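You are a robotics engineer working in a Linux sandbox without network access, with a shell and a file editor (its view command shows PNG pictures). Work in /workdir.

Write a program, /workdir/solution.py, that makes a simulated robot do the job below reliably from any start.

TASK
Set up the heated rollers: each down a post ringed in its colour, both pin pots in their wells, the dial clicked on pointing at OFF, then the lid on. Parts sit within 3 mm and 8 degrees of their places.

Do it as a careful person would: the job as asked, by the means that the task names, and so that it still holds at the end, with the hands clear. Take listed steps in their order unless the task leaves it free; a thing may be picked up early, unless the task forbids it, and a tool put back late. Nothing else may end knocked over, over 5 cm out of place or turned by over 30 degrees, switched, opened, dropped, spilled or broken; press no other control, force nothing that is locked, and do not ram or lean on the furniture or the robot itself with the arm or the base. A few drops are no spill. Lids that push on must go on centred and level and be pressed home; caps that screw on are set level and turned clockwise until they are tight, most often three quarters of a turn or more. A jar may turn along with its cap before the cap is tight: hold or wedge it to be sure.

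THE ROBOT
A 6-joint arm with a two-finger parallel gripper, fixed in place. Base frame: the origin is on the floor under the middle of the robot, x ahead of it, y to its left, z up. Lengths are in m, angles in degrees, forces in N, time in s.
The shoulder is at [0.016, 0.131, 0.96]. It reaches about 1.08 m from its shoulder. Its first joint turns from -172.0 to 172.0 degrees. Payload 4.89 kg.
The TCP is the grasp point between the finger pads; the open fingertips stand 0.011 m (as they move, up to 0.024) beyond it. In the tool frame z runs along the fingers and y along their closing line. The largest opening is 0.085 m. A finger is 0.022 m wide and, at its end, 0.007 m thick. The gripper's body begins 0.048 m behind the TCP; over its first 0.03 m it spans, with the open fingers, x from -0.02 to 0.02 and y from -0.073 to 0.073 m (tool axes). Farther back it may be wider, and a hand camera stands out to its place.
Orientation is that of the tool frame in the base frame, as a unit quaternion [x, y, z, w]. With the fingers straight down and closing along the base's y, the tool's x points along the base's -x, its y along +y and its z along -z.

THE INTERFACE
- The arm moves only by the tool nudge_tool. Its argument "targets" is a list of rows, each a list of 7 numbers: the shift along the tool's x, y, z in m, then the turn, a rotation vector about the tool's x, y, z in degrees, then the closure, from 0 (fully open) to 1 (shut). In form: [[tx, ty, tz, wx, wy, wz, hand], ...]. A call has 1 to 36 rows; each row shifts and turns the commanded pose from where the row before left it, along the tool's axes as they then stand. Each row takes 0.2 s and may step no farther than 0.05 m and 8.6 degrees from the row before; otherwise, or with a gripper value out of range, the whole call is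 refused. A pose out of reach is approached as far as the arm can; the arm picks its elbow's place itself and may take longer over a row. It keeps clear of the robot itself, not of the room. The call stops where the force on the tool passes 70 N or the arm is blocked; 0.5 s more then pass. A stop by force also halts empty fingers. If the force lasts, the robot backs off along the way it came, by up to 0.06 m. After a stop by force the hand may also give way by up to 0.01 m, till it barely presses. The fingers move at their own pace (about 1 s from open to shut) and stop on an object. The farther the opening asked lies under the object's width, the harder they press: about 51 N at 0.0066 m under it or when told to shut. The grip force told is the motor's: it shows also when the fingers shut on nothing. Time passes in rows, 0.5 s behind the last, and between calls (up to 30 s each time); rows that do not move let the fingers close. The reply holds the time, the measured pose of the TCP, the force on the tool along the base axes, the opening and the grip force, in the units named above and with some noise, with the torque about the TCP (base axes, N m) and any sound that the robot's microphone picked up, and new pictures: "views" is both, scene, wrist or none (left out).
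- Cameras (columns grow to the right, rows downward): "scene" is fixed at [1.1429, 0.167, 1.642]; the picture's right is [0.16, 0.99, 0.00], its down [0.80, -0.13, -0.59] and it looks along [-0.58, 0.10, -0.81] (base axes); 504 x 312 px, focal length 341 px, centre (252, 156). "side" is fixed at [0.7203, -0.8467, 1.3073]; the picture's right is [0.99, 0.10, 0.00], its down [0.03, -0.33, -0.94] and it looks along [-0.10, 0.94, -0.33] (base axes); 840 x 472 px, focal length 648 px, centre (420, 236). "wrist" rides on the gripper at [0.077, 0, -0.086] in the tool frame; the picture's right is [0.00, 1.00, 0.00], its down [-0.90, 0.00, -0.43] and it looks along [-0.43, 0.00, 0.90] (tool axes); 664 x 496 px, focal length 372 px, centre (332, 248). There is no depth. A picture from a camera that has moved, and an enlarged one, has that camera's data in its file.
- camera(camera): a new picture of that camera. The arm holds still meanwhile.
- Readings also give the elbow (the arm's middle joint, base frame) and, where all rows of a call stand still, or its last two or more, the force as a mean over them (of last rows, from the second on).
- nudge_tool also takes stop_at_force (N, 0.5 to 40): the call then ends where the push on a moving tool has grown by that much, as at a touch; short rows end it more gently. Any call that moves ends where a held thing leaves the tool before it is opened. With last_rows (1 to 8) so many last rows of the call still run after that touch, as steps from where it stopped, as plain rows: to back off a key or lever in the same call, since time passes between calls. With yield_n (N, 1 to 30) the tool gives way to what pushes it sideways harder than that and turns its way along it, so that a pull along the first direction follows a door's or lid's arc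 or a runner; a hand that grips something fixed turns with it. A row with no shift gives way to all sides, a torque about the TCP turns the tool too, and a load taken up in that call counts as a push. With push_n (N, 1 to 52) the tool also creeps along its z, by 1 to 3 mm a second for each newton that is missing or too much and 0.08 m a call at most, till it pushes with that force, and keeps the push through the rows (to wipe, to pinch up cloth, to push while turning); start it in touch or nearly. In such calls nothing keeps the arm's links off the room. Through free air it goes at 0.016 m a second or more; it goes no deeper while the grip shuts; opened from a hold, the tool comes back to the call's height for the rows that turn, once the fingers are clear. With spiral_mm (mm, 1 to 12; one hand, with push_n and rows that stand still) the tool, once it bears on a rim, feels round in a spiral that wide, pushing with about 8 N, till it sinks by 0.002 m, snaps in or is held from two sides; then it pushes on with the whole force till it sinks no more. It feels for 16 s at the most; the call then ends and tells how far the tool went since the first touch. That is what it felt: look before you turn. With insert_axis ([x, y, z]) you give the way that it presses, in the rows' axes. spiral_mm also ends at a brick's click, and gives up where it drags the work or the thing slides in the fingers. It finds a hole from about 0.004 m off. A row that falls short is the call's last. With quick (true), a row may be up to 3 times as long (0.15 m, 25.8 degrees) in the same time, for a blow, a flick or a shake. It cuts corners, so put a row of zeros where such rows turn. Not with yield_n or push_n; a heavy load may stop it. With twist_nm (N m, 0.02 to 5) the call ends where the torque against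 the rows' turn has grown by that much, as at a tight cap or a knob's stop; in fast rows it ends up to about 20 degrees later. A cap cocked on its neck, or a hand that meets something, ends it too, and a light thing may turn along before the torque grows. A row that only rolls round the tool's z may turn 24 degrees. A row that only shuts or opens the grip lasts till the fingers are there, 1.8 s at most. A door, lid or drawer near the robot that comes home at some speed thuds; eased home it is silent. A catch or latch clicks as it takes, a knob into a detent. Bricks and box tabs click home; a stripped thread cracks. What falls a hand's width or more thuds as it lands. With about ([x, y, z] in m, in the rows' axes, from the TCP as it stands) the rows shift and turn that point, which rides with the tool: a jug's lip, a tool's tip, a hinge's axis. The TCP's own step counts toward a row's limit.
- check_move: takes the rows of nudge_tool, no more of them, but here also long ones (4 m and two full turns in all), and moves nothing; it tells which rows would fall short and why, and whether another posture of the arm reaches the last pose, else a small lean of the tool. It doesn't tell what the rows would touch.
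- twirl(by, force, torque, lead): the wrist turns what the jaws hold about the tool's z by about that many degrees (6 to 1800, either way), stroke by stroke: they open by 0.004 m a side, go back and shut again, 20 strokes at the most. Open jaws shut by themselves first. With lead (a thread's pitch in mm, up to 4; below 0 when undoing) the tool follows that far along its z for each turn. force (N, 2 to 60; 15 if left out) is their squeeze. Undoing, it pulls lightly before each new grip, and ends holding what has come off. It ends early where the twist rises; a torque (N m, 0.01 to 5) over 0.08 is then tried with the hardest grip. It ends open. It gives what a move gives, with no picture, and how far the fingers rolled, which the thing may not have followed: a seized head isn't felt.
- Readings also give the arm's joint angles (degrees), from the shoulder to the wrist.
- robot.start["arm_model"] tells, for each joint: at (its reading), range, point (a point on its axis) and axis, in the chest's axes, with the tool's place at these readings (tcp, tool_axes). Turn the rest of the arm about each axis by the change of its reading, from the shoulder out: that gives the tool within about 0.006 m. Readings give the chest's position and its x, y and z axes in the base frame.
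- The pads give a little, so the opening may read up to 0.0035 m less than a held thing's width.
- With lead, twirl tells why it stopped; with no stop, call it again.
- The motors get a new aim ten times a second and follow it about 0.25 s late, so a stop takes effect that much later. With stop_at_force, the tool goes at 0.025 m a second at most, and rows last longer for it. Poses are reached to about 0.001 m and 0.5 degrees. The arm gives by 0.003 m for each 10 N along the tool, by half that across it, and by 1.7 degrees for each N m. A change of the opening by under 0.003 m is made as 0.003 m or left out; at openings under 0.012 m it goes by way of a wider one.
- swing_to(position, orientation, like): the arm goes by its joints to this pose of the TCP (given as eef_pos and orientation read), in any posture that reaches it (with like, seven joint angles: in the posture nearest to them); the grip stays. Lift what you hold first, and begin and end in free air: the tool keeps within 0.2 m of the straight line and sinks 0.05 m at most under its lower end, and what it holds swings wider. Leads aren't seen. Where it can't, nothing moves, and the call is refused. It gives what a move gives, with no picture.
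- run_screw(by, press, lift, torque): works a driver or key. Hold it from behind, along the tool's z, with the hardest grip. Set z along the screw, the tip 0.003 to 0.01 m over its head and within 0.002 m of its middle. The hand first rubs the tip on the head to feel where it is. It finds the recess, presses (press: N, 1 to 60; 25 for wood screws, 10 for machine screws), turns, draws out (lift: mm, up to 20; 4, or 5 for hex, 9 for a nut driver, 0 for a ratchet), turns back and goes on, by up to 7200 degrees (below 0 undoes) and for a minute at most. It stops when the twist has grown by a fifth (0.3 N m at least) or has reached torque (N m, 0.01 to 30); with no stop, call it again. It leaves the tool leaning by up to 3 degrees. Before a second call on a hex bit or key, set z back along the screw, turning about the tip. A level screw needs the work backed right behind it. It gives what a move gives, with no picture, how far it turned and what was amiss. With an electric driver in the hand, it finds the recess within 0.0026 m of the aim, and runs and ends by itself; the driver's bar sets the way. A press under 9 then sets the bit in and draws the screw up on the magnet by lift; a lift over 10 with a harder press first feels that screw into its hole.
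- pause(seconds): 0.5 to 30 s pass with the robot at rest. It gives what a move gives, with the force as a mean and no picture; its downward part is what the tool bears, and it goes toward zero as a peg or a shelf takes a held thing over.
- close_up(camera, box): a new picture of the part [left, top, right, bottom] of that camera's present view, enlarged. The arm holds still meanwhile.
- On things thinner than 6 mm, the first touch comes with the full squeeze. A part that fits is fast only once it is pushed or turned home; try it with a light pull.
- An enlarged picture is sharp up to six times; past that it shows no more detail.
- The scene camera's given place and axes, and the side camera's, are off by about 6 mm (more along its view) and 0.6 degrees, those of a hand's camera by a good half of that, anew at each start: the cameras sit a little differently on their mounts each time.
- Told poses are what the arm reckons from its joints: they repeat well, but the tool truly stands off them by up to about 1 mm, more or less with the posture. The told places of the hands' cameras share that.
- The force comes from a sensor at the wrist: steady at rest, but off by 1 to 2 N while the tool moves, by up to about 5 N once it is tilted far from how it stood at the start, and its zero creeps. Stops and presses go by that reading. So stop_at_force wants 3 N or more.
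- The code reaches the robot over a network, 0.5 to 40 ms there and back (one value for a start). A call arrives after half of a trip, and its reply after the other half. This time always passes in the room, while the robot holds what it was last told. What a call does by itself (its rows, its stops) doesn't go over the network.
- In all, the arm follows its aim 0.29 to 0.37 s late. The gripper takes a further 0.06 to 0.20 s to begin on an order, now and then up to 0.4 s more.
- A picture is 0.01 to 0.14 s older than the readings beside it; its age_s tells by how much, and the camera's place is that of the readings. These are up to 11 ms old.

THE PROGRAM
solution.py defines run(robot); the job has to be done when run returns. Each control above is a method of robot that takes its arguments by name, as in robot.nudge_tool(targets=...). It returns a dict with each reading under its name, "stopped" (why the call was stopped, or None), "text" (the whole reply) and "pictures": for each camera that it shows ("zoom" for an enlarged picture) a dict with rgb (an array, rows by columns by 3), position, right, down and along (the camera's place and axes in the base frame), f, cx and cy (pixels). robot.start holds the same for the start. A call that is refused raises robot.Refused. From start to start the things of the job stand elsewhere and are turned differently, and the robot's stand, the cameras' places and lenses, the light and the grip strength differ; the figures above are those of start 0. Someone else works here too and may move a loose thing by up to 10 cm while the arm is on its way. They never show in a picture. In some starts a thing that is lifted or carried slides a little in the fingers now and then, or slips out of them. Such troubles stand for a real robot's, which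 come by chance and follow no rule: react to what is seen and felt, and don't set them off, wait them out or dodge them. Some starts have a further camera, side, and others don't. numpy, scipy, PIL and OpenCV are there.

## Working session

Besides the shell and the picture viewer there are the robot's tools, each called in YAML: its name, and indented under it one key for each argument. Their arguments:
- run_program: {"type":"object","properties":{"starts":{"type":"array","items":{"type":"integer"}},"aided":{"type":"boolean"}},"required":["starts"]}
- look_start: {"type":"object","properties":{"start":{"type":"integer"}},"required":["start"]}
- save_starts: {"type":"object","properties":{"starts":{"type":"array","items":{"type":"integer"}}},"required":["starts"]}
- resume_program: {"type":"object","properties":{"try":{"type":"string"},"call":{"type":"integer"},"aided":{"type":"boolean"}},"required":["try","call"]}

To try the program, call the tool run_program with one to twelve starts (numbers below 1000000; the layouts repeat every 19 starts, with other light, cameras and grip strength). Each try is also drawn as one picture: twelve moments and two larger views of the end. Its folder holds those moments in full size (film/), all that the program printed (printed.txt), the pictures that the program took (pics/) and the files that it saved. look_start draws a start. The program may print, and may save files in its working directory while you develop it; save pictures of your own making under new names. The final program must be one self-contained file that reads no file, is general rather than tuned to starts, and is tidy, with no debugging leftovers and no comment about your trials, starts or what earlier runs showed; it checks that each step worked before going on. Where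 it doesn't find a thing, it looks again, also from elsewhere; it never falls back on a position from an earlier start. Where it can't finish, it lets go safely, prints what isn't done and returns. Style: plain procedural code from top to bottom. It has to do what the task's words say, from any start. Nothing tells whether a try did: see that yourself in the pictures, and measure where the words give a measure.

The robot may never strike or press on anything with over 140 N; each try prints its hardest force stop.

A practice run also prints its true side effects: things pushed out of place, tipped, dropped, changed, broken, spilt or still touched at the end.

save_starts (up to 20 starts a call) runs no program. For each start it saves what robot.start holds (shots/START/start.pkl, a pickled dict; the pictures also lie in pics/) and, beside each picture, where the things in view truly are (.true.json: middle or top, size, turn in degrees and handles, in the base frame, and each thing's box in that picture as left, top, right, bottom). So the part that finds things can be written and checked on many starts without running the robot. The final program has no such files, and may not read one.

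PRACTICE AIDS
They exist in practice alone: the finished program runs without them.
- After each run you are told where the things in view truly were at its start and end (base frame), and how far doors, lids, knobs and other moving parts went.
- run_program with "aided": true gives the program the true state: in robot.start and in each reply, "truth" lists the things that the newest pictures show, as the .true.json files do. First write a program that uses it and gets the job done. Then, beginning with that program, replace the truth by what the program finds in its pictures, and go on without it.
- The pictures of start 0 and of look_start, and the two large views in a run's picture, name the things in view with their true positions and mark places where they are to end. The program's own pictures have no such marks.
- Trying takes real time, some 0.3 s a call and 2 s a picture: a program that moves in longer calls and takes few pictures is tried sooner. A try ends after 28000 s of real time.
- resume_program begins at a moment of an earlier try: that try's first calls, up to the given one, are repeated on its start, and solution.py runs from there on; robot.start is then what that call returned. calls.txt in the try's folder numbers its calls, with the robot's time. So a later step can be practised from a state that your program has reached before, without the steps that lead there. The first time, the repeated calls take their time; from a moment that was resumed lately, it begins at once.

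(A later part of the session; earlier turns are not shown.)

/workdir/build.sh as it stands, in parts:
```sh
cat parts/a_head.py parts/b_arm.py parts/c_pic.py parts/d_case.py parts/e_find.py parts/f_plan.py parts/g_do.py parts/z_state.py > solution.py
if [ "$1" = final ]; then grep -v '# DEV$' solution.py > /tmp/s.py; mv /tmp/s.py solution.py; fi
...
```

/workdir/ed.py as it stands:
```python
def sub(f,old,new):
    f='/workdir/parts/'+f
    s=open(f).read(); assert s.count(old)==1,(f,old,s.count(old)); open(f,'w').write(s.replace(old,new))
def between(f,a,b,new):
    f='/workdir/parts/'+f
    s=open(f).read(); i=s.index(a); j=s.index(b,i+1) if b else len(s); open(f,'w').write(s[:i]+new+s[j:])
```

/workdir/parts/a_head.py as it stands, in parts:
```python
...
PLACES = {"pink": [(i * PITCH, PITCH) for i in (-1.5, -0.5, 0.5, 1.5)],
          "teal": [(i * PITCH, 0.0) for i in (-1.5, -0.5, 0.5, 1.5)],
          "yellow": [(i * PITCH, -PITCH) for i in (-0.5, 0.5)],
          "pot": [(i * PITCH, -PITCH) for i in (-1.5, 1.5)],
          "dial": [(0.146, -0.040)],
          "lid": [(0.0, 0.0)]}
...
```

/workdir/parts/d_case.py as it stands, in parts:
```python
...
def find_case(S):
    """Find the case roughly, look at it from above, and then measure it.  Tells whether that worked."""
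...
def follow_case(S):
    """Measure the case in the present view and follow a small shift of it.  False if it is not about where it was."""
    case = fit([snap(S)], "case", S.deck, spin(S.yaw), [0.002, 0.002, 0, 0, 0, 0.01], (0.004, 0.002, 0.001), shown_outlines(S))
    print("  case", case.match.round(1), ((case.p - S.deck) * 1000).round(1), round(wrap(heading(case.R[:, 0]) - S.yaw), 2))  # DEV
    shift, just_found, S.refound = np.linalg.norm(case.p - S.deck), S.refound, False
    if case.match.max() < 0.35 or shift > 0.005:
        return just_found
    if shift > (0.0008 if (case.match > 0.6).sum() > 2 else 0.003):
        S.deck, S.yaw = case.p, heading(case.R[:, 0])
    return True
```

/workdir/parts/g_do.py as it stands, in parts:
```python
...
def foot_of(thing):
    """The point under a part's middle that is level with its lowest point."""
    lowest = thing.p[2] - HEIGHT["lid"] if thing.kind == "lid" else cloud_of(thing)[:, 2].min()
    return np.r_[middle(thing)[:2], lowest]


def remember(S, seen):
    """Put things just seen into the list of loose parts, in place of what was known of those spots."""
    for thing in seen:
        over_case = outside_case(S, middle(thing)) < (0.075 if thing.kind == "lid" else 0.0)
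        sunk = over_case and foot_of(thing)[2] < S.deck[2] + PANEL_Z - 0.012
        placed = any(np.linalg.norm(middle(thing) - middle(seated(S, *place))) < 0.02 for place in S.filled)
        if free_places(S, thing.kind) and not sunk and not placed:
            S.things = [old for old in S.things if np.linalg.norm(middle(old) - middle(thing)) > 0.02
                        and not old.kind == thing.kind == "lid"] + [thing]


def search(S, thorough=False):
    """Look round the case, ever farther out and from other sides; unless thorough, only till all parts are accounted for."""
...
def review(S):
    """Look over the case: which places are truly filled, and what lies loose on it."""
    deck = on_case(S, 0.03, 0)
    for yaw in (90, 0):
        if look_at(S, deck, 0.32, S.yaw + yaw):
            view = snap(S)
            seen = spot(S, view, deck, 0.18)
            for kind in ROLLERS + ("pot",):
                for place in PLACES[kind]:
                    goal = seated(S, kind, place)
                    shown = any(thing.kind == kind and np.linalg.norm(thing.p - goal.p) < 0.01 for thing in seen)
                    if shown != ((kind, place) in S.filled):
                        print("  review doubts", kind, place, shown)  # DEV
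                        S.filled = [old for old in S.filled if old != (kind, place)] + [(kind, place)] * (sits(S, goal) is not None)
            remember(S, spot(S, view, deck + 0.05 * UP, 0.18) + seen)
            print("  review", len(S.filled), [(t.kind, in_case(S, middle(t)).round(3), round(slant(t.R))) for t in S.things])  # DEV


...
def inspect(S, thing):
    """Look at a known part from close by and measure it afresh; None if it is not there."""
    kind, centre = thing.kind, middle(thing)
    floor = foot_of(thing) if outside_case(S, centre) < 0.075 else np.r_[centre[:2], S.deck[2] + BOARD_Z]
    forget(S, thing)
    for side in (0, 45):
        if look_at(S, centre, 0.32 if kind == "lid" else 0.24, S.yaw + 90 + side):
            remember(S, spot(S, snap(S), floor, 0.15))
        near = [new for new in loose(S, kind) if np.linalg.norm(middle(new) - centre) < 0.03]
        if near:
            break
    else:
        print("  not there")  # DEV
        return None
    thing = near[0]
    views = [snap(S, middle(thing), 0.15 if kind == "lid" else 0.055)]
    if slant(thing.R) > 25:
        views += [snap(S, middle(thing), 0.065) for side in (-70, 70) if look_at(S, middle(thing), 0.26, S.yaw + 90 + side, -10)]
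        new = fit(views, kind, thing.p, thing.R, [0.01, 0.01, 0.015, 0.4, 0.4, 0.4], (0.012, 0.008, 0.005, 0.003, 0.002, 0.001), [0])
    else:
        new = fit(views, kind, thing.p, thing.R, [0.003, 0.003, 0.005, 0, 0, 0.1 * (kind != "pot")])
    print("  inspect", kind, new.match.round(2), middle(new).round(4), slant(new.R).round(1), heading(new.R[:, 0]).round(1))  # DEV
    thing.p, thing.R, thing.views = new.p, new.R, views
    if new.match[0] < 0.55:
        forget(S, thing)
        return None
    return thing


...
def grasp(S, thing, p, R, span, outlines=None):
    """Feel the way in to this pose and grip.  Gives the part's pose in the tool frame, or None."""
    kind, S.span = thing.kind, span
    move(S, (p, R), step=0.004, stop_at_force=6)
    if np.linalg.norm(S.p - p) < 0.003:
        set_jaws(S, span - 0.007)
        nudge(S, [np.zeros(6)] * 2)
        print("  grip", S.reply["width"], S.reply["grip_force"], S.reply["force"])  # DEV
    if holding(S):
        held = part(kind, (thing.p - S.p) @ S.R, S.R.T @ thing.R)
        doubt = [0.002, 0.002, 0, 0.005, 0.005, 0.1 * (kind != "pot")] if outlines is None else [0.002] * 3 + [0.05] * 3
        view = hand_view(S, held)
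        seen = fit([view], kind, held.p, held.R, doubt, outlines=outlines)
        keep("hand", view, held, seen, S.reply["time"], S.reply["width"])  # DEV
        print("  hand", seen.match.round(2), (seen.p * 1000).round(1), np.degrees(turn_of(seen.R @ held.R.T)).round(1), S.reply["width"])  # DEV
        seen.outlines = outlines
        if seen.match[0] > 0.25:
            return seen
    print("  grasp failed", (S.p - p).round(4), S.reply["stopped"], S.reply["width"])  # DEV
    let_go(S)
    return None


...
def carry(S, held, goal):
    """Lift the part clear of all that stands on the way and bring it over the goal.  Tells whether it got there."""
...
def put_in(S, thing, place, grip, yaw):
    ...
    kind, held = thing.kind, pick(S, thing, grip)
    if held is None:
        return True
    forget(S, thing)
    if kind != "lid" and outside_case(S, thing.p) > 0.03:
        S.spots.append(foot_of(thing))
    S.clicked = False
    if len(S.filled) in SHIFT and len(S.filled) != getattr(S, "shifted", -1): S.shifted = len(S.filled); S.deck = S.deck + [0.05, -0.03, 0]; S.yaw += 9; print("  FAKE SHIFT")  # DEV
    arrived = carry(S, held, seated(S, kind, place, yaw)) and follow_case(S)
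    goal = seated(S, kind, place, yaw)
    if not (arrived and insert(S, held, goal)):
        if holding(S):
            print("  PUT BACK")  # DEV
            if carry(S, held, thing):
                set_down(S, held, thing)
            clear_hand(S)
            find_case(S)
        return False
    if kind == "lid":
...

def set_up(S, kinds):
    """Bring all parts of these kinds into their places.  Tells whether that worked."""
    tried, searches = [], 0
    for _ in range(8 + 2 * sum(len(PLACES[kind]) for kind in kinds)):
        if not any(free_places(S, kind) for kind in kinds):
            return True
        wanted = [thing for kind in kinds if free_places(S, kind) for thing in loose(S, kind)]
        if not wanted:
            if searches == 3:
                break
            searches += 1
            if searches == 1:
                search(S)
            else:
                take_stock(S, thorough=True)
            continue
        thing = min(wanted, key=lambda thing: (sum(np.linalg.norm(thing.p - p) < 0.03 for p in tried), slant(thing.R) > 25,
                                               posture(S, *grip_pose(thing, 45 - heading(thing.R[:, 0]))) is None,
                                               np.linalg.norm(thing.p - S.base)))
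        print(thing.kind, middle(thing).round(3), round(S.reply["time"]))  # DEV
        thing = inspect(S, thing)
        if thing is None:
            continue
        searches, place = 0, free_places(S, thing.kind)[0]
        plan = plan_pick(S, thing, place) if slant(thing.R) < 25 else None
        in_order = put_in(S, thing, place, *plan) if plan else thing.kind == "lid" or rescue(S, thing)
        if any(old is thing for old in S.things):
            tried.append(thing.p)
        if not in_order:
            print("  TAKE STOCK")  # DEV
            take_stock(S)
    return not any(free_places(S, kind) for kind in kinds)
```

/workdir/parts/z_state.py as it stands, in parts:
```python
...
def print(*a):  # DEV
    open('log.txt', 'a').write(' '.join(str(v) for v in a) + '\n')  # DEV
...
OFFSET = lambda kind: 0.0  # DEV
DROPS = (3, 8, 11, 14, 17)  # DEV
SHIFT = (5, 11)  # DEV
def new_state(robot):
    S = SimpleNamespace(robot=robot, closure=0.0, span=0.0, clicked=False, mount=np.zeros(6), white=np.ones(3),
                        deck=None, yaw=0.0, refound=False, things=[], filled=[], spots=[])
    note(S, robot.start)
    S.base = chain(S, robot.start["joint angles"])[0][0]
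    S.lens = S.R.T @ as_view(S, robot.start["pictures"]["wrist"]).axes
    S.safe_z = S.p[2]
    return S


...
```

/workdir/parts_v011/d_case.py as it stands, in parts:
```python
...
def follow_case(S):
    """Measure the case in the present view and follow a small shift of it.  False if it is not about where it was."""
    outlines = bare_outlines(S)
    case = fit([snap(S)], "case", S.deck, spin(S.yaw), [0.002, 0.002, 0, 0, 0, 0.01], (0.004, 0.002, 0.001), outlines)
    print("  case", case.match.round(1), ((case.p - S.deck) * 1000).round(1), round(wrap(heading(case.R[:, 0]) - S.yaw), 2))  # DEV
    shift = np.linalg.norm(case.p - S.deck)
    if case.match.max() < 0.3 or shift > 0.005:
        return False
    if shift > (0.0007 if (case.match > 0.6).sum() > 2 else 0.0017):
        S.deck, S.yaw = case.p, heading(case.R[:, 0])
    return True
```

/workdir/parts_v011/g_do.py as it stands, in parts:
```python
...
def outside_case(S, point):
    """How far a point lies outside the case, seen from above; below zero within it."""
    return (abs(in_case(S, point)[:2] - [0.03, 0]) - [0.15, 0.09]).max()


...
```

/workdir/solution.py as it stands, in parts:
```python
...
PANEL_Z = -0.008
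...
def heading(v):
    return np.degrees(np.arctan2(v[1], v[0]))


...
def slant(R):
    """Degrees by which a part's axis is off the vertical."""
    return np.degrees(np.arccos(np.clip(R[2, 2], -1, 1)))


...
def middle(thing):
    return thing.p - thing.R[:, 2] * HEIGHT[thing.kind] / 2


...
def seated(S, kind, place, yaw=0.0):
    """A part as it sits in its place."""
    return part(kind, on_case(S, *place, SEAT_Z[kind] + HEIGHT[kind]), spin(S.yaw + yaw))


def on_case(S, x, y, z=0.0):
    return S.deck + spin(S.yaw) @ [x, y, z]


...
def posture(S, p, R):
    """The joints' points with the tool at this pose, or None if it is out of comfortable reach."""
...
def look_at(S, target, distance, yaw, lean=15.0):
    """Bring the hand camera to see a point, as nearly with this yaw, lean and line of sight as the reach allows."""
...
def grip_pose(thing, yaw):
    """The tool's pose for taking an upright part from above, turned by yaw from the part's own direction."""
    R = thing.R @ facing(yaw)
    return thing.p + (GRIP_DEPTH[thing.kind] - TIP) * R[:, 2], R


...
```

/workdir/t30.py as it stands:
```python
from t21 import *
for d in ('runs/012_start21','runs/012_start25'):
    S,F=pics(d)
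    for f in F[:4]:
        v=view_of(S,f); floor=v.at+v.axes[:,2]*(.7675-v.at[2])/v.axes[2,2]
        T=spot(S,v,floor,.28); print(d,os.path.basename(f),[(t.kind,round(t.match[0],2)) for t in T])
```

```bash
cd /workdir && sed -n 66,96p runs/014_start33/log.txt | cut -c1-170; echo; sed -n 250,258p runs/014_start32/log.txt | cut -c1-170; sed -n 316,325p runs/014_start32/log.txt | cut -c1-170;  grep -h "  case" runs/01[24]_*/log.txt | python3 -c "
import sys,re,numpy as np
M=np.array([[float(v) for v in re.search(r'\[(.*?)\]',l).group(1).split()] for l in sys.stdin])
print(len(M)); print('deck',np.percentile(M[:,0],[0,2,5,10,50])); print('max',np.sort(M.max(1))[:30]); print('sum',np.sort(M.sum(1))[:40].round(1))"
```

```text
teal [0.869 0.297 0.799] 281
  inspect teal [1. 1.] [0.8695 0.2969 0.8   ] 0.0 59.6
  above [1. 1.] [1. 1.] [0.8696 0.2969 0.7997] 59.6
  grip 0.0296 35.0 [1.0, -1.0, 0.2]
  hand [0.72 0.97] [-0.1  0.4 -2.6] [-0.  -0.  -0.4] 0.0296
  FAKE SHIFT
  case [0.1 0.1 0.  0.  0.  0.  0.  0.1 0.  0.3 0.4] [ 0.6 -0.8  0. ] -0.48
  hand [0.73 0.94] [-0.2 -0.7  0.5] [-0.   0.2  0.4]
  down 45.5 True [-0.4, -1.3, 0.3] None
  hand [0.75 0.95] [-0.5 -0.5  0.1] [0.  0.2 0.3]
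  push 10 {'spiral_mm': 3} [0.6905 0.4212 0.9148] [-2.8, -0.6, 7.9] None chest axes: [[1.0, 0.0, 0.0002], [0.0, 1.0, 0.0001], [-0.0002, -0.0001, 1.0]]
  after spiral [ 1.1  2.4 45.4] [-0.7, -0.6, 0.4]
  hand [0.73 0.97] [-0.1 -0.5  0.3] [-0.1  0.2  0.1]
  down 45.6 True [-0.5, -1.5, 0.0] None
  hand [0.73 0.95] [ 0.1 -0.7  0.7] [-0.1  0.2  0.4]
  push 10 {'spiral_mm': 3} [0.6911 0.4215 0.915 ] [-2.9, 1.2, 8.9] None chest axes: [[1.0, 0.0, 0.0003], [0.0, 1.0, 0.0001], [-0.0003, -0.0001, 1.0]]
  after spiral [ 2.2  1.7 45.7] [-0.4, -0.8, 0.5]
  hand [0.73 0.97] [-0.3 -0.7  0.6] [-0.1  0.3  0.2]
  down 45.5 True [-0.1, -0.8, 0.7] None
  hand [0.72 0.97] [-0.2 -0.7  0.3] [-0.1  0.2  0.1]
  push 10 {'spiral_mm': 3} [0.6867 0.4212 0.915 ] [-0.1, -2.5, 6.7] None chest axes: [[1.0, 0.0, 0.0001], [0.0, 1.0, 0.0001], [-0.0001, -0.0001, 1.0]]
  after spiral [-2.8  2.4 45.6] [0.5, -0.7, 0.6]
  hand [0.7  0.97] [-0.1 -0.7  0.4] [-0.2  0.2  0. ]
  down 45.6 True [0.0, -0.6, 1.0] None
  hand [0.73 0.94] [-0.5 -0.5  0.4] [-0.2  0.3  0.2]
  push 10 {'spiral_mm': 3} [0.6905 0.4218 0.9149] [-1.5, 0.0, 7.4] None chest axes: [[1.0, 0.0, 0.0002], [0.0, 1.0, 0.0001], [-0.0002, -0.0001, 1.0]]
  after spiral [ 1.7  2.1 45.4] [-0.7, -0.9, 2.1]
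  PUT BACK
  INDUCED DROP 8 13 [0.152 0.005 0.162]
  STOPPED None [0.837 0.319 0.972] thud
calib 8 [0.51 0.82 0.88 0.89 0.91 0.9  0.72 0.94 0.96 0.69 0.81] [0. 0. 0.] [0. 0. 0.] [0.6604 0.4337 0.81  ] -44.78

pink [0.831 0.216 0.799] 918
  inspect pink [1. 1.] [0.831  0.2157 0.8001] 0.0 25.5
  above [0.95 0.99] [1.   0.98] [0.8309 0.2158 0.799 ] 25.5
  grip 0.0357 36.8 [0.5, 1.1, 0.8]
  hand [0.77 0.75] [-0.  -0.4 -2.3] [-0.   0.  -0.2] 0.0357
  STOPPED stopped in row 11: the held thing left the tool; the commanded pose is now the measured one [0.692 0.34  0.953] thud
  TAKE STOCK
  review doubts teal (0.026, 0.0) False
  sits teal None [0.81 0.7 ] [-0.2  0.3  1.2] [ 0.  0. -0.]
  hand [0.86] [0.3 0.6 0.6] [ 0.2 -0.1  0. ]
  down -1.0 True [4.1, 0.4, -0.7] None
pink [0.682 0.265 0.8  ] 1164
  inspect pink [1. 1.] [0.683  0.2662 0.8001] 0.0 -57.1
  above [0.99 0.95] [0.98 0.92] [0.683  0.2662 0.7989] -57.2
  grip 0.0357 37.5 [-0.1, 0.7, 3.1]
  hand [0.8  0.75] [ 0.1  0.2 -2.5] [ 0.   0.1 -0.6] 0.0357
  STOPPED stopped in row 5: the held thing left the tool; the commanded pose is now the measured one [0.673 0.287 0.954] None
  TAKE STOCK
  review 9 []Traceback (most recent call last):
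  File "<string>", line 3, in <module>
    M=np.array([[float(v) for v in re.search(r'\[(.*?)\]',l).group(1).split()] for l in sys.stdin])
ValueError: setting an array element with a sequence. The requested array has an inhomogeneous shape after 1 dimensions. The detected shape was (257,) + inhomogeneous part.
```

```bash
cd /workdir && grep -h -B1 "  case" runs/014_*/log.txt | python3 -c "
import sys,re,numpy as np
T=[];F=[];prev=''
for l in sys.stdin:
    if '  case' in l:
        m=np.array([float(v) for v in re.search(r'\[(.*?)\]',l).group(1).split()])
        (F if m.max()<.45 or 'FAKE' in prev else T).append((m.max(),round(m.sum(),1),'FAKE' in prev))
    prev=l
print(len(T),sorted(T)[:12]); print(sorted(F))" | sed 's/np.float64//g'; grep -h "  case" runs/012_*/log.txt | python3 -c "
import sys,re,numpy as np
M=[np.array([float(v) for v in re.search(r'\[(.*?)\]',l).group(1).split()]) for l in sys.stdin]
print(len(M),sorted([(float(m.max()),float(m.sum().round(1))) for m in M])[:20])"
```

```text
74 [((0.8), (2.4), False), ((0.9), (4.0), False), ((0.9), (4.8), False), ((0.9), (5.3), False), ((0.9), (5.5), False), ((0.9), (5.6), False), ((0.9), (5.9), False), ((0.9), (5.9), False), ((0.9), (6.0), False), ((0.9), (6.1), False), ((0.9), (7.9), False), ((0.9), (8.1), False)]
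[((0.0), (0.0), False), ((0.0), (0.0), False), ((0.2), (0.9), True), ((0.3), (0.5), False), ((0.3), (0.6), False), ((0.3), (0.6), True), ((0.3), (0.7), True), ((0.3), (0.8), False), ((0.3), (0.8), True), ((0.3), (1.1), True), ((0.4), (0.4), True), ((0.4), (0.7), False), ((0.4), (1.0), True)]
170 [(0.4, 0.4), (0.4, 0.4), (0.5, 0.5), (0.5, 0.5), (0.5, 0.5), (0.5, 0.5), (0.5, 0.5), (0.5, 0.5), (0.5, 0.5), (0.5, 0.5), (0.5, 0.5), (0.5, 0.5), (0.5, 0.5), (0.5, 0.5), (0.5, 0.5), (0.5, 0.5), (0.5, 0.5), (0.5, 0.5), (0.5, 0.5), (0.5, 0.5)]
```

```bash
cd /workdir && for s in 32 33; do awk '/^dial/{f=1} f' runs/014_start$s/log.txt | cut -c1-170 | grep -v "sits .* None \[0\.[6-9]\|doubts"; done; grep -h -A6 "^lid" runs/012_*/log.txt | grep "  case" | cut -c1-100
```

```text
dial [0.683 0.165 0.778] 1401
  inspect dial [0.98 1.  ] [0.6826 0.1661 0.7777] 0.0 -4.5
  above [0.99 1.  ] [1. 1.] [0.6826 0.1663 0.7769] -4.6
  grip 0.0301 47.3 [-0.1, 0.7, 0.6]
  hand [0.8 1. ] [-1.1  0.  10.8] [-0.   0.  -0.1] 0.0301
  case [0.5 0.  0.  0.  0.2 0.  0.  0.7 0.2 0.  0.8] [ 0.4 -1.   0. ] -0.19
  hand [0.78 1.  ] [ 0.9  0.  -0.3] [-0.   0.2  0. ]
  down 3.0 False [0.0, 0.7, 0.7] None
  touch dial [0.4 0.7 1.6] False
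  push 20 {} [0.5944 0.3033 0.8447] [-4.7, -0.2, 21.2] None chest axes: [[1.0, 0.0, 0.0005], [0.0, 1.0, 0.0002], [-0.0005, -0.0002, 1.0]]
  push 35 {} [0.5942 0.3034 0.8436] [-7.5, -0.6, 34.3] snap heard: snap
  pressed [0.9 0.8 0.6] True
  review 13 [('lid', array([-0.383, -0.003,  0.002]), 0)]
  review 13 [('lid', array([-0.383, -0.003,  0.002]), 0)]
lid [0.241 0.699 0.812] 1454
  inspect lid [0.95 0.88] [0.2426 0.6985 0.8165] 0.0 45.5
  above [0.95 0.84] [0.98 0.79] [0.2427 0.6986 0.8167] 45.5
  grip 0.014 48.9 [-0.1, 1.1, 0.6]
  hand [0.7  0.64] [-0.8  0.1  7.7] [-0.  -0.  -0.3] 0.014
  case [0.6 0.9 1.  0.9 1.  0.5 0.6 0.  0.  0.3 1. ] [0.8 0.2 0. ] 0.05
  hand [0.81 0.62] [-0.6 -0.1  0.1] [ 0.2  0.  -0.2]
  down -0.2 False [0.3, -1.2, 6.0] None
  push 20 {} [0.5176 0.4347 0.9073] [-3.0, -1.1, 17.6] None chest axes: [[1.0, 0.0, 0.0004], [0.0, 1.0, 0.0003], [-0.0004, -0.0003, 1.0]]
The heated rollers are set up.
dial [0.789 0.175 0.779] 1347
  inspect dial [1. 1.] [0.7889 0.1758 0.7782] 0.0 -97.1
  above [0.98 0.99] [0.95 0.98] [0.7887 0.1758 0.7779] -97.1
  grip 0.03 34.7 [0.2, 0.9, 0.6]
  hand [0.73 1.  ] [-0.3  0.7 10.5] [ 0.   0.  -0.1] 0.03
  case [0.5 0.  0.  0.  0.2 0.  0.  1.  0.2 0.  0.8] [-0.9 -0.9  0. ] -0.12
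  hand [0.78 1.  ] [-1.  -0.3 -0. ] [0.1 0.1 0.3]
  down 11.0 True [0.2, 0.1, 1.0] None
  hand [0.8 1. ] [-1.2 -0.8  0.1] [0.1 0.2 0.4]
  push 10 {'spiral_mm': 3} [0.7343 0.3014 0.8331] [-0.4, 0.5, 2.6] None stopped in row 12: it sank and bears again, or is held from two sides; the commanded pose is now t
  after spiral [-2.4 -0.6  2.7] [0.0, 0.8, 1.2]
  touch dial [0.7 0.2 1.7] False
  push 20 {} [0.7368 0.3022 0.8441] [-3.7, -0.2, 19.9] snap heard: snap
  pressed [ 0.3 -0.3  0.8] True
  sits pink None [0.44 0.78] [-0.1 -0.3 -0.8] [0. 0. 0.]
  sits pink 90 [1. 1.] [ 0.4 -0.1 -0.1] [0.  0.  0.1]
  review 13 [('lid', array([-0.382, -0.006,  0.004]), 0)]
  sits pink None [0.53 1.  ] [-0.4 -0.3 -1.1] [0.  0.  0.1]
  sits teal None [0.59 1.  ] [-0.3 -0.3 -0.8] [0.  0.  0.2]
  review 13 [('lid', array([-0.382, -0.006,  0.004]), 0)]
lid [0.385 0.698 0.814] 1413
  inspect lid [0.95 0.88] [0.385  0.6989 0.8164] 0.0 45.2
  above [0.91 0.82] [0.94 0.78] [0.3852 0.6989 0.8167] 45.2
  grip 0.014 44.6 [-0.4, -0.5, 0.9]
  hand [0.78 0.59] [-1.2  0.5  7.7] [ 0.2  0.1 -0. ] 0.014
  case [0.3 1.  1.  1.  1.  1.  1.  0.  0.  1.  1. ] [0.  0.1 0. ] 0.0
  hand [0.77 0.65] [ 0.9  0.5 -0. ] [0.2 0.1 0. ]
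  down -0.3 False [0.0, -1.3, 4.7] None
  push 20 {} [0.6601 0.4341 0.9073] [-3.4, -2.2, 17.4] None chest axes: [[1.0, 0.0, 0.0005], [0.0, 1.0, 0.0003], [-0.0005, -0.0003, 1.0]]
The heated rollers are set up.
  case [0.6] [-0.3  0.7  0. ] 0.0
  case [0.6] [0.7 2.1 0. ] -0.03
  case [0.6] [-0.1  0.5  0. ] 0.03
  case [0.6] [0.1 0.6 0. ] -0.09
  case [0.5] [-0.5  0.4  0. ] -0.0
  case [0.6] [-0.1  0.7  0. ] 0.01
  case [0.4] [-1.3  1.1  0. ] -0.03
  case [0.5] [-0.2  0.3  0. ] -0.09
  case [0.5] [0.  0.5 0. ] -0.03
  case [0.6] [-0.6  0.5  0. ] 0.1
  case [0.6] [-0.   0.5  0. ] -0.25
```

```bash
cd /workdir && python3 - <<'E'
from ed import *
between('d_case.py','    shift, just_found, S.refound','    if shift > (0.0008','''    shift = np.linalg.norm(case.p - S.deck)
    if case.match.max() < 0.55 or shift > 0.005:
        return False
''')
sub('g_do.py','''    arrived = carry(S, held, seated(S, kind, place, yaw)) and follow_case(S)
    goal = seated(S, kind, place, yaw)
''','''    arrived = carry(S, held, seated(S, kind, place, yaw)) and (follow_case(S) or S.refound)
    goal, S.refound = seated(S, kind, place, yaw), False
''')
sub('g_do.py','''        sunk = over_case and foot_of(thing)[2] < S.deck[2] + PANEL_Z - 0.012
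''','''        unreal = over_case and (thing.kind not in S.carried or foot_of(thing)[2] < S.deck[2] + PANEL_Z - 0.012)
''')
sub('g_do.py','and not sunk and not placed','and not unreal and not placed')
sub('g_do.py','''    """Put things just seen into the list of loose parts, in place of what was known of those spots."""
''','''    """Put things just seen into the list of loose parts, in place of what was known of those spots.

    Only a part of a kind that has been carried can lie on the case, and none can lie inside it.
    """
''')
sub('g_do.py','''    kind, S.span = thing.kind, span
''','''    kind, S.span = thing.kind, span
    S.carried.add(kind)
''')
sub('z_state.py','things=[], filled=[], spots=[])','things=[], filled=[], spots=[], carried=set())')
sub('g_do.py','''    deck = on_case(S, 0.03, 0)
    for yaw in (90, 0):
''','''    if look_at(S, on_case(S, 0.03, 0), 0.32, S.yaw + 90) and not follow_case(S):
        find_case(S)
    deck = on_case(S, 0.03, 0)
    for yaw in (90, 0):
''')
sub('g_do.py','''    if new.match[0] < 0.55:
        forget''','''    if new.match[0] < (0.55 if slant(new.R) < 25 else 0.65):
        forget''')
sub('g_do.py','''(sum(np.linalg.norm(thing.p - p) < 0.03 for p in tried), slant(thing.R) > 25,
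                                               posture(S, *grip_pose(thing, 45 - heading(thing.R[:, 0]))) is None,
                                               np.linalg.norm(thing.p - S.base)))
''','''awkwardness(S, thing, tried))
''')
sub('g_do.py','''def set_up(S, kinds):''','''def awkwardness(S, thing, tried):
    """The order of taking parts: those tried least; then those on the case, the upright, the reachable and the near."""
    return (sum(np.linalg.norm(thing.p - p) < 0.03 for p in tried), outside_case(S, middle(thing)) > 0, slant(thing.R) > 25,
            posture(S, *grip_pose(thing, 45 - heading(thing.R[:, 0]))) is None, np.linalg.norm(thing.p - S.base))


def set_up(S, kinds):''')
sub('g_do.py','''        if any(old is thing for old in S.things):
            tried.append(thing.p)
''','''        if (thing.kind, place) not in S.filled:
            tried.append(thing.p)
''')
sub('z_state.py','SHIFT = (5, 11)','SHIFT = (4, 9)')
E
bash build.sh; grep -n "def set_up" -A36 solution.py | grep -v DEV
```

```text
1072:def set_up(S, kinds):
1073-    """Bring all parts of these kinds into their places.  Tells whether that worked."""
1074-    tried, searches = [], 0
1075-    for _ in range(8 + 2 * sum(len(PLACES[kind]) for kind in kinds)):
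1076-        if not any(free_places(S, kind) for kind in kinds):
1077-            return True
1078-        wanted = [thing for kind in kinds if free_places(S, kind) for thing in loose(S, kind)]
1079-        if not wanted:
1080-            if searches == 3:
1081-                break
1082-            searches += 1
1083-            if searches == 1:
1084-                search(S)
1085-            else:
1086-                take_stock(S, thorough=True)
1087-            continue
1088-        thing = min(wanted, key=lambda thing: awkwardness(S, thing, tried))
1090-        thing = inspect(S, thing)
1091-        if thing is None:
1092-            continue
1093-        searches, place = 0, free_places(S, thing.kind)[0]
1094-        plan = plan_pick(S, thing, place) if slant(thing.R) < 25 else None
1095-        in_order = put_in(S, thing, place, *plan) if plan else thing.kind == "lid" or rescue(S, thing)
1096-        if (thing.kind, place) not in S.filled:
1097-            tried.append(thing.p)
1098-        if not in_order:
1100-            take_stock(S)
1101-    return not any(free_places(S, kind) for kind in kinds)
1102-
1103-
```

```bash
cd /workdir && python3 - <<'E'
from ed import *
sub('g_do.py','range(8 + 2 * sum(len(PLACES[kind]) for kind in kinds))','range(10 + 3 * sum(len(PLACES[kind]) for kind in kinds))')
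sub('z_state.py','DROPS = (3, 8, 11, 14, 17)','DROPS = (7, 13, 15, 18, 21)')
E
bash build.sh; python3 t30.py | head -2 | cut -c1-100
```

```text
runs/012_start21 023_wrist.png [('teal', np.float64(0.8))]
runs/012_start21 026_wrist.png [('pink', np.float64(0.98)), ('pink', np.float64(1.0)), ('teal', np.f
```

run_program:
  starts: [21,30,34,35,36,37]

```text
start 21: the program ran to its end; ended at 1253 s after 698 calls; force stops 0; side effects: none; picture: runs/015_start21/film.png
truly, at the start (base frame, m): large roller middle [0.565, 0.214, 0.799], turned -80.0 degrees; large roller middle [0.625, 0.18, 0.799], turned -85.0 degrees; large roller middle [0.801, 0.238, 0.778], turned 131.0 degrees; large roller middle [0.3, 0.554, 0.799], turned 106.0 degrees; medium roller middle [0.34, 0.592, 0.799], turned 135.0 degrees; medium roller middle [0.271, 0.609, 0.799], turned 137.0 degrees; medium roller middle [0.625, 0.279, 0.799], turned -60.0 degrees; medium roller middle [0.675, 0.23, 0.799], turned 40.0 degrees; small roller middle [0.181, 0.471, 0.799], turned -10.0 degrees; small roller middle [0.721, 0.147, 0.799], turned -27.0 degrees; pin pot middle [0.221, 0.439, 0.79], turned -117.0 degrees; pin pot middle [0.592, 0.063, 0.79], turned -62.0 degrees; roller lid middle [0.119, 0.681, 0.817], turned 130.0 degrees; heat dial middle [0.576, 0.131, 0.776], turned -95.0 degrees; roller case middle [0.433, 0.377, 0.811], turned -45.0 degrees; craft board middle [0.399, 0.4, 0.764], turned -45.0 degrees
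truly, at the end (base frame, m): large roller middle [0.394, 0.49, 0.84], turned -45.0 degrees; large roller middle [0.43, 0.453, 0.84], turned -45.0 degrees; large roller middle [0.504, 0.38, 0.84], turned -45.0 degrees; large roller middle [0.467, 0.417, 0.84], turned 135.0 degrees; medium roller middle [0.357, 0.454, 0.84], turned 135.0 degrees; medium roller middle [0.467, 0.343, 0.84], turned 135.0 degrees; medium roller middle [0.431, 0.38, 0.84], turned -46.0 degrees; medium roller middle [0.393, 0.417, 0.84], turned 135.0 degrees; small roller middle [0.357, 0.379, 0.84], turned -45.0 degrees; small roller middle [0.393, 0.343, 0.84], turned -46.0 degrees; pin pot middle [0.43, 0.306, 0.831], turned -175.0 degrees; pin pot middle [0.32, 0.417, 0.831], turned -47.0 degrees; roller lid middle [0.119, 0.681, 0.817], turned 130.0 degrees; heat dial middle [0.676, 0.391, 0.776], turned -126.0 degrees; mask pump middle [0.906, 0.418, 0.907], slid to -0.0 (shut 0.0, open 0.011); soap pump middle [0.991, 0.376, 0.907], slid to -0.0 (shut 0.0, open 0.011)
truly, parts that move: face brush head turns from 0 (shut) to 360 (open) degrees: 0 at the start, 0 to 0 on the way, 0 at the end; mask pump slides from 0 (shut) to 11 (open) mm: -0 at the start, -0 to -0 on the way, -0 at the end; glass cleaner trigger turns from 0 (shut) to 22 (open) degrees: -0 at the start, -0 to -0 on the way, -0 at the end; palette lid turns from 0 (shut) to 115 (open) degrees: -0 at the start, -0 to -0 on the way, -0 at the end; right bench drawer slides from 0 (shut) to 280 (open) mm: 0 at the start, 0 to 0 on the way, 0 at the end; face brush button slides from 0 (shut) to 2 (open) mm: -0 at the start, -0 to -0 on the way, -0 at the end; straightener arm turns from 0 (shut) to 7 (open) degrees: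 -0 at the start, -0 to -0 on the way, -0 at the end; hair dryer switch slides from 0 (shut) to 11 (open) mm: 0 at the start, 0 to 0 on the way, 0 at the end
['1 x dial', '1 x lid'] 1253

start 30: the program ran to its end; ended at 941 s after 611 calls; force stops 0; side effects: none; picture: runs/015_start30/film.png
truly, at the start (base frame, m): large roller middle [0.788, 0.23, 0.799], turned -20.0 degrees; large roller middle [0.838, 0.18, 0.799], turned -85.0 degrees; large roller middle [0.939, 0.135, 0.799], turned -119.0 degrees; large roller middle [0.5, 0.517, 0.799], turned -35.0 degrees; medium roller middle [0.55, 0.567, 0.799], turned -110.0 degrees; medium roller middle [0.47, 0.593, 0.799], turned 68.0 degrees; medium roller middle [0.857, 0.275, 0.799], turned -10.0 degrees; medium roller middle [0.887, 0.23, 0.799], turned 40.0 degrees; small roller middle [0.375, 0.512, 0.799], turned 58.0 degrees; small roller middle [0.885, 0.11, 0.799], turned 164.0 degrees; pin pot middle [0.443, 0.481, 0.79], turned -151.0 degrees; pin pot middle [0.846, 0.064, 0.79], turned -135.0 degrees; roller lid middle [0.316, 0.68, 0.817], turned -52.0 degrees; heat dial middle [0.782, 0.156, 0.776], turned 34.0 degrees; craft board middle [0.612, 0.4, 0.764], turned -45.0 degrees; roller case middle [0.645, 0.377, 0.811], turned -45.0 degrees
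truly, at the end (base frame, m): large roller middle [0.717, 0.379, 0.84], turned -46.0 degrees; large roller middle [0.642, 0.454, 0.84], turned -45.0 degrees; large roller middle [0.679, 0.415, 0.84], turned -45.0 degrees; large roller middle [0.606, 0.49, 0.84], turned -45.0 degrees; medium roller middle [0.606, 0.416, 0.84], turned -44.0 degrees; medium roller middle [0.569, 0.453, 0.84], turned 135.0 degrees; medium roller middle [0.642, 0.379, 0.84], turned 135.0 degrees; medium roller middle [0.679, 0.343, 0.84], turned 135.0 degrees; small roller middle [0.569, 0.379, 0.84], turned -45.0 degrees; small roller middle [0.605, 0.342, 0.84], turned 135.0 degrees; pin pot middle [0.642, 0.305, 0.831], turned 48.0 degrees; pin pot middle [0.532, 0.417, 0.831], turned -135.0 degrees; roller lid middle [0.624, 0.397, 0.851], turned 135.0 degrees; heat dial middle [0.699, 0.266, 0.811], turned -46.0 degrees; roller case middle [0.645, 0.377, 0.811], turned -45.0 degrees; craft board middle [0.612, 0.4, 0.764], turned -45.0 degrees
truly, parts that move: face brush head turns from 0 (shut) to 360 (open) degrees: 0 at the start, 0 to 0 on the way, 0 at the end; glass cleaner trigger turns from 0 (shut) to 22 (open) degrees: -0 at the start, -0 to -0 on the way, -0 at the end; left bench drawer slides from 0 (shut) to 280 (open) mm: 0 at the start, 0 to 0 on the way, 0 at the end; palette lid turns from 0 (shut) to 115 (open) degrees: -0 at the start, -0 to -0 on the way, -0 at the end; right bench drawer slides from 0 (shut) to 280 (open) mm: 0 at the start, 0 to 0 on the way, 0 at the end
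[] 941

start 34: the program ran to its end; ended at 1061 s after 676 calls; force stops 0; side effects: none; picture: runs/015_start34/film.png
truly, at the start (base frame, m): large roller middle [0.682, 0.265, 0.799], turned -20.0 degrees; large roller middle [0.732, 0.215, 0.799], turned -85.0 degrees; large roller middle [0.83, 0.215, 0.799], turned 25.0 degrees; large roller middle [0.433, 0.583, 0.799], turned -132.0 degrees; medium roller middle [0.505, 0.64, 0.785], turned -32.0 degrees; medium roller middle [0.381, 0.657, 0.799], turned -98.0 degrees; medium roller middle [0.762, 0.326, 0.799], turned 31.0 degrees; medium roller middle [0.805, 0.296, 0.799], turned -96.0 degrees; small roller middle [0.295, 0.553, 0.799], turned 10.0 degrees; small roller middle [0.801, 0.173, 0.799], turned -115.0 degrees; pin pot middle [0.33, 0.512, 0.79], turned 109.0 degrees; pin pot middle [0.738, 0.091, 0.79], turned 125.0 degrees; roller lid middle [0.243, 0.698, 0.817], turned 45.0 degrees; heat dial middle [0.643, 0.154, 0.776], turned 106.0 degrees; roller case middle [0.539, 0.412, 0.811], turned -45.0 degrees; craft board middle [0.506, 0.435, 0.764], turned -45.0 degrees
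truly, at the end (base frame, m): large roller middle [0.499, 0.525, 0.84], turned -45.0 degrees; large roller middle [0.573, 0.452, 0.84], turned -45.0 degrees; large roller middle [0.609, 0.415, 0.84], turned -45.0 degrees; large roller middle [0.536, 0.488, 0.84], turned 135.0 degrees; medium roller middle [0.536, 0.415, 0.84], turned -45.0 degrees; medium roller middle [0.572, 0.378, 0.84], turned 135.0 degrees; medium roller middle [0.462, 0.489, 0.84], turned 135.0 degrees; medium roller middle [0.499, 0.452, 0.84], turned -45.0 degrees; small roller middle [0.463, 0.414, 0.84], turned -44.0 degrees; small roller middle [0.499, 0.378, 0.84], turned 135.0 degrees; pin pot middle [0.537, 0.341, 0.831], turned -144.0 degrees; pin pot middle [0.426, 0.452, 0.831], turned 125.0 degrees; roller lid middle [0.517, 0.433, 0.851], turned -45.0 degrees; heat dial middle [0.593, 0.302, 0.811], turned -45.0 degrees; roller case middle [0.539, 0.412, 0.811], turned -45.0 degrees; craft board middle [0.506, 0.435, 0.764], turned -45.0 degrees
truly, parts that move: face brush head turns from 0 (shut) to 360 (open) degrees: 0 at the start, 0 to 0 on the way, 0 at the end; palette lid turns from 0 (shut) to 115 (open) degrees: -0 at the start, -0 to -0 on the way, -0 at the end; right bench drawer slides from 0 (shut) to 280 (open) mm: 0 at the start, 0 to 0 on the way, 0 at the end; left bench drawer slides from 0 (shut) to 280 (open) mm: 0 at the start, 0 to 0 on the way, 0 at the end
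[] 1061

start 35: the program ran to its end; ended at 1618 s after 792 calls; force stops 0; side effects: none; picture: runs/015_start35/film.png
truly, at the start (base frame, m): large roller middle [0.717, 0.23, 0.799], turned -20.0 degrees; large roller middle [0.749, 0.171, 0.799], turned -124.0 degrees; large roller middle [0.832, 0.142, 0.799], turned 62.0 degrees; large roller middle [0.429, 0.517, 0.799], turned -35.0 degrees; medium roller middle [0.457, 0.571, 0.799], turned 40.0 degrees; medium roller middle [0.367, 0.589, 0.799], turned -62.0 degrees; medium roller middle [0.767, 0.279, 0.799], turned -60.0 degrees; medium roller middle [0.823, 0.249, 0.799], turned -126.0 degrees; small roller middle [0.307, 0.513, 0.799], turned -85.0 degrees; small roller middle [0.804, 0.077, 0.799], turned 10.0 degrees; pin pot middle [0.38, 0.468, 0.79], turned -45.0 degrees; pin pot middle [0.759, 0.031, 0.79], turned 110.0 degrees; roller lid middle [0.278, 0.663, 0.817], turned 45.0 degrees; heat dial middle [0.684, 0.108, 0.776], turned 138.0 degrees
truly, at the end (base frame, m): large roller middle [0.712, 0.277, 0.799], turned -8.0 degrees; large roller middle [0.704, 0.181, 0.786], turned 147.0 degrees; large roller middle [0.572, 0.452, 0.84], turned 135.0 degrees; large roller middle [0.535, 0.49, 0.84], turned -45.0 degrees; medium roller middle [0.535, 0.417, 0.84], turned -45.0 degrees; medium roller middle [0.498, 0.454, 0.84], turned -45.0 degrees; medium roller middle [0.572, 0.379, 0.84], turned -46.0 degrees; medium roller middle [0.608, 0.342, 0.84], turned -45.0 degrees; small roller middle [0.498, 0.38, 0.84], turned -45.0 degrees; small roller middle [0.535, 0.343, 0.84], turned -45.0 degrees; pin pot middle [0.461, 0.417, 0.831], turned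 -90.0 degrees; pin pot middle [0.572, 0.306, 0.831], turned -64.0 degrees; roller lid middle [0.278, 0.663, 0.817], turned 45.0 degrees; heat dial middle [0.641, 0.206, 0.783], turned -123.0 degrees; mask pump middle [1.047, 0.418, 0.907], slid to -0.0 (shut 0.0, open 0.011); soap pump middle [1.132, 0.376, 0.907], slid to -0.0 (shut 0.0, open 0.011)
truly, parts that move: face brush head turns from 0 (shut) to 360 (open) degrees: 0 at the start, 0 to 0 on the way, 0 at the end; mask pump slides from 0 (shut) to 11 (open) mm: -0 at the start, -0 to -0 on the way, -0 at the end; glass cleaner trigger turns from 0 (shut) to 22 (open) degrees: -0 at the start, -0 to -0 on the way, -0 at the end; palette lid turns from 0 (shut) to 115 (open) degrees: -0 at the start, -0 to -0 on the way, -0 at the end; jewellery bath lid turns from 0 (shut) to 100 (open) degrees: -0 at the start, -0 to -0 on the way, -0 at the end; soap pump slides from 0 (shut) to 11 (open) mm: -0 at the start, -0 to -0 on the way, -0 at the end; left bench drawer slides from 0 (shut) to 280 (open) mm: 0 at the start, 0 to 0 on the way, 0 at the end; right bench drawer slides from 0 (shut) to 280 (open) mm: 0 at the start, 0 to 0 on the way, 0 at the end
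['2 x pink', '1 x dial', '1 x lid'] 1618

start 36: the program ran to its end; ended at 1025 s after 638 calls; force stops 0; side effects: none; picture: runs/015_start36/film.png
truly, at the start (base frame, m): large roller middle [0.67, 0.077, 0.799], turned 4.0 degrees; large roller middle [0.734, 0.051, 0.799], turned 47.0 degrees; large roller middle [0.856, 0.073, 0.799], turned 171.0 degrees; large roller middle [0.37, 0.378, 0.799], turned -27.0 degrees; medium roller middle [0.463, 0.536, 0.788], turned -12.0 degrees; medium roller middle [0.308, 0.434, 0.799], turned -169.0 degrees; medium roller middle [0.77, 0.19, 0.799], turned -101.0 degrees; medium roller middle [0.759, 0.12, 0.799], turned -120.0 degrees; small roller middle [0.234, 0.422, 0.799], turned 43.0 degrees; small roller middle [0.786, -0.018, 0.799], turned 78.0 degrees; pin pot middle [0.308, 0.351, 0.79], turned -128.0 degrees; pin pot middle [0.733, -0.06, 0.79], turned 16.0 degrees; roller lid middle [0.234, 0.576, 0.817], turned 136.0 degrees; heat dial middle [0.653, 0.001, 0.776], turned 126.0 degrees; nail polish cap middle [0.317, 0.687, 0.799], turned -43.0 degrees; tool pot middle [0.378, 0.675, 0.81], turned -45.0 degrees
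truly, at the end (base frame, m): large roller middle [0.536, 0.347, 0.84], turned -46.0 degrees; large roller middle [0.61, 0.274, 0.84], turned 135.0 degrees; large roller middle [0.574, 0.31, 0.84], turned 135.0 degrees; large roller middle [0.5, 0.383, 0.84], turned -45.0 degrees; medium roller middle [0.573, 0.236, 0.84], turned -45.0 degrees; medium roller middle [0.463, 0.347, 0.84], turned 135.0 degrees; medium roller middle [0.537, 0.273, 0.84], turned -45.0 degrees; medium roller middle [0.499, 0.31, 0.84], turned -45.0 degrees; small roller middle [0.463, 0.273, 0.84], turned -45.0 degrees; small roller middle [0.5, 0.236, 0.84], turned 135.0 degrees; pin pot middle [0.536, 0.2, 0.831], turned 57.0 degrees; pin pot middle [0.425, 0.31, 0.831], turned 32.0 degrees; roller lid middle [0.518, 0.291, 0.851], turned -45.0 degrees; heat dial middle [0.593, 0.16, 0.811], turned -46.0 degrees; roller case middle [0.539, 0.27, 0.811], turned -45.0 degrees; craft board middle [0.506, 0.293, 0.764], turned -45.0 degrees
truly, parts that move: face brush head turns from 0 (shut) to 360 (open) degrees: 0 at the start, 0 to 0 on the way, 0 at the end; mask pump slides from 0 (shut) to 11 (open) mm: -0 at the start, -0 to -0 on the way, -0 at the end; glass cleaner trigger turns from 0 (shut) to 22 (open) degrees: -0 at the start, -0 to -0 on the way, -0 at the end; left bench drawer slides from 0 (shut) to 280 (open) mm: 0 at the start, 0 to 0 on the way, 0 at the end; palette lid turns from 0 (shut) to 115 (open) degrees: -0 at the start, -0 to -0 on the way, -0 at the end; right bench drawer slides from 0 (shut) to 280 (open) mm: 0 at the start, 0 to 0 on the way, 0 at the end; face brush button slides from 0 (shut) to 2 (open) mm: -0 at the start, -0 to -0 on the way,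 -0 at the end
[] 1025

start 37: the program ran to its end; ended at 1229 s after 685 calls; force stops 0; side effects: none; picture: runs/015_start37/film.png
truly, at the start (base frame, m): large roller middle [0.593, 0.168, 0.799], turned -48.0 degrees; large roller middle [0.675, 0.176, 0.799], turned 0.0 degrees; large roller middle [0.804, 0.145, 0.799], turned -105.0 degrees; large roller middle [0.324, 0.482, 0.799], turned -35.0 degrees; medium roller middle [0.371, 0.556, 0.799], turned -9.0 degrees; medium roller middle [0.242, 0.516, 0.799], turned 26.0 degrees; medium roller middle [0.66, 0.273, 0.799], turned -154.0 degrees; medium roller middle [0.766, 0.266, 0.78], turned -53.0 degrees; small roller middle [0.206, 0.457, 0.799], turned -85.0 degrees; small roller middle [0.675, 0.06, 0.799], turned 155.0 degrees; pin pot middle [0.267, 0.398, 0.79], turned -32.0 degrees; pin pot middle [0.652, 0.006, 0.79], turned 68.0 degrees; roller lid middle [0.172, 0.628, 0.817], turned 45.0 degrees; heat dial middle [0.586, 0.067, 0.776], turned 166.0 degrees; roller case middle [0.468, 0.341, 0.811], turned -45.0 degrees; craft board middle [0.435, 0.364, 0.764], turned -45.0 degrees
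truly, at the end (base frame, m): large roller middle [0.465, 0.417, 0.84], turned -45.0 degrees; large roller middle [0.503, 0.381, 0.84], turned -45.0 degrees; large roller middle [0.539, 0.343, 0.84], turned -45.0 degrees; large roller middle [0.429, 0.454, 0.84], turned -45.0 degrees; medium roller middle [0.429, 0.38, 0.84], turned -44.0 degrees; medium roller middle [0.392, 0.417, 0.84], turned -45.0 degrees; medium roller middle [0.466, 0.344, 0.84], turned 135.0 degrees; medium roller middle [0.503, 0.306, 0.84], turned -45.0 degrees; small roller middle [0.392, 0.344, 0.84], turned -45.0 degrees; small roller middle [0.429, 0.307, 0.84], turned 136.0 degrees; pin pot middle [-0.031, 0.181, 0.061], turned 113.0 degrees; pin pot middle [0.355, 0.38, 0.831], turned 82.0 degrees; roller lid middle [0.172, 0.628, 0.817], turned 45.0 degrees; heat dial middle [0.522, 0.231, 0.811], turned -45.0 degrees; roller case middle [0.469, 0.341, 0.811], turned -45.0 degrees; craft board middle [0.435, 0.364, 0.764], turned -45.0 degrees
truly, parts that move: face brush head turns from 0 (shut) to 360 (open) degrees: 0 at the start, 0 to 0 on the way, 0 at the end; palette lid turns from 0 (shut) to 115 (open) degrees: -0 at the start, -0 to -0 on the way, -0 at the end; right bench drawer slides from 0 (shut) to 280 (open) mm: 0 at the start, 0 to 0 on the way, 0 at the end; face brush button slides from 0 (shut) to 2 (open) mm: -0 at the start, -0 to -0 on the way, -0 at the end; mask pump slides from 0 (shut) to 11 (open) mm: -0 at the start, -0 to -0 on the way, -0 at the end; straightener arm turns from 0 (shut) to 7 (open) degrees: -0 at the start, -0 to -0 on the way, -0 at the end; hair dryer switch slides from 0 (shut) to 11 (open) mm: 0 at the start, 0 to 0 on the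 way, 0 at the end; jewellery bath lid turns from 0 (shut) to 100 (open) degrees: -0 at the start, -0 to -0 on the way, -0 at the end
['1 x pot', '1 x lid'] 1229
```

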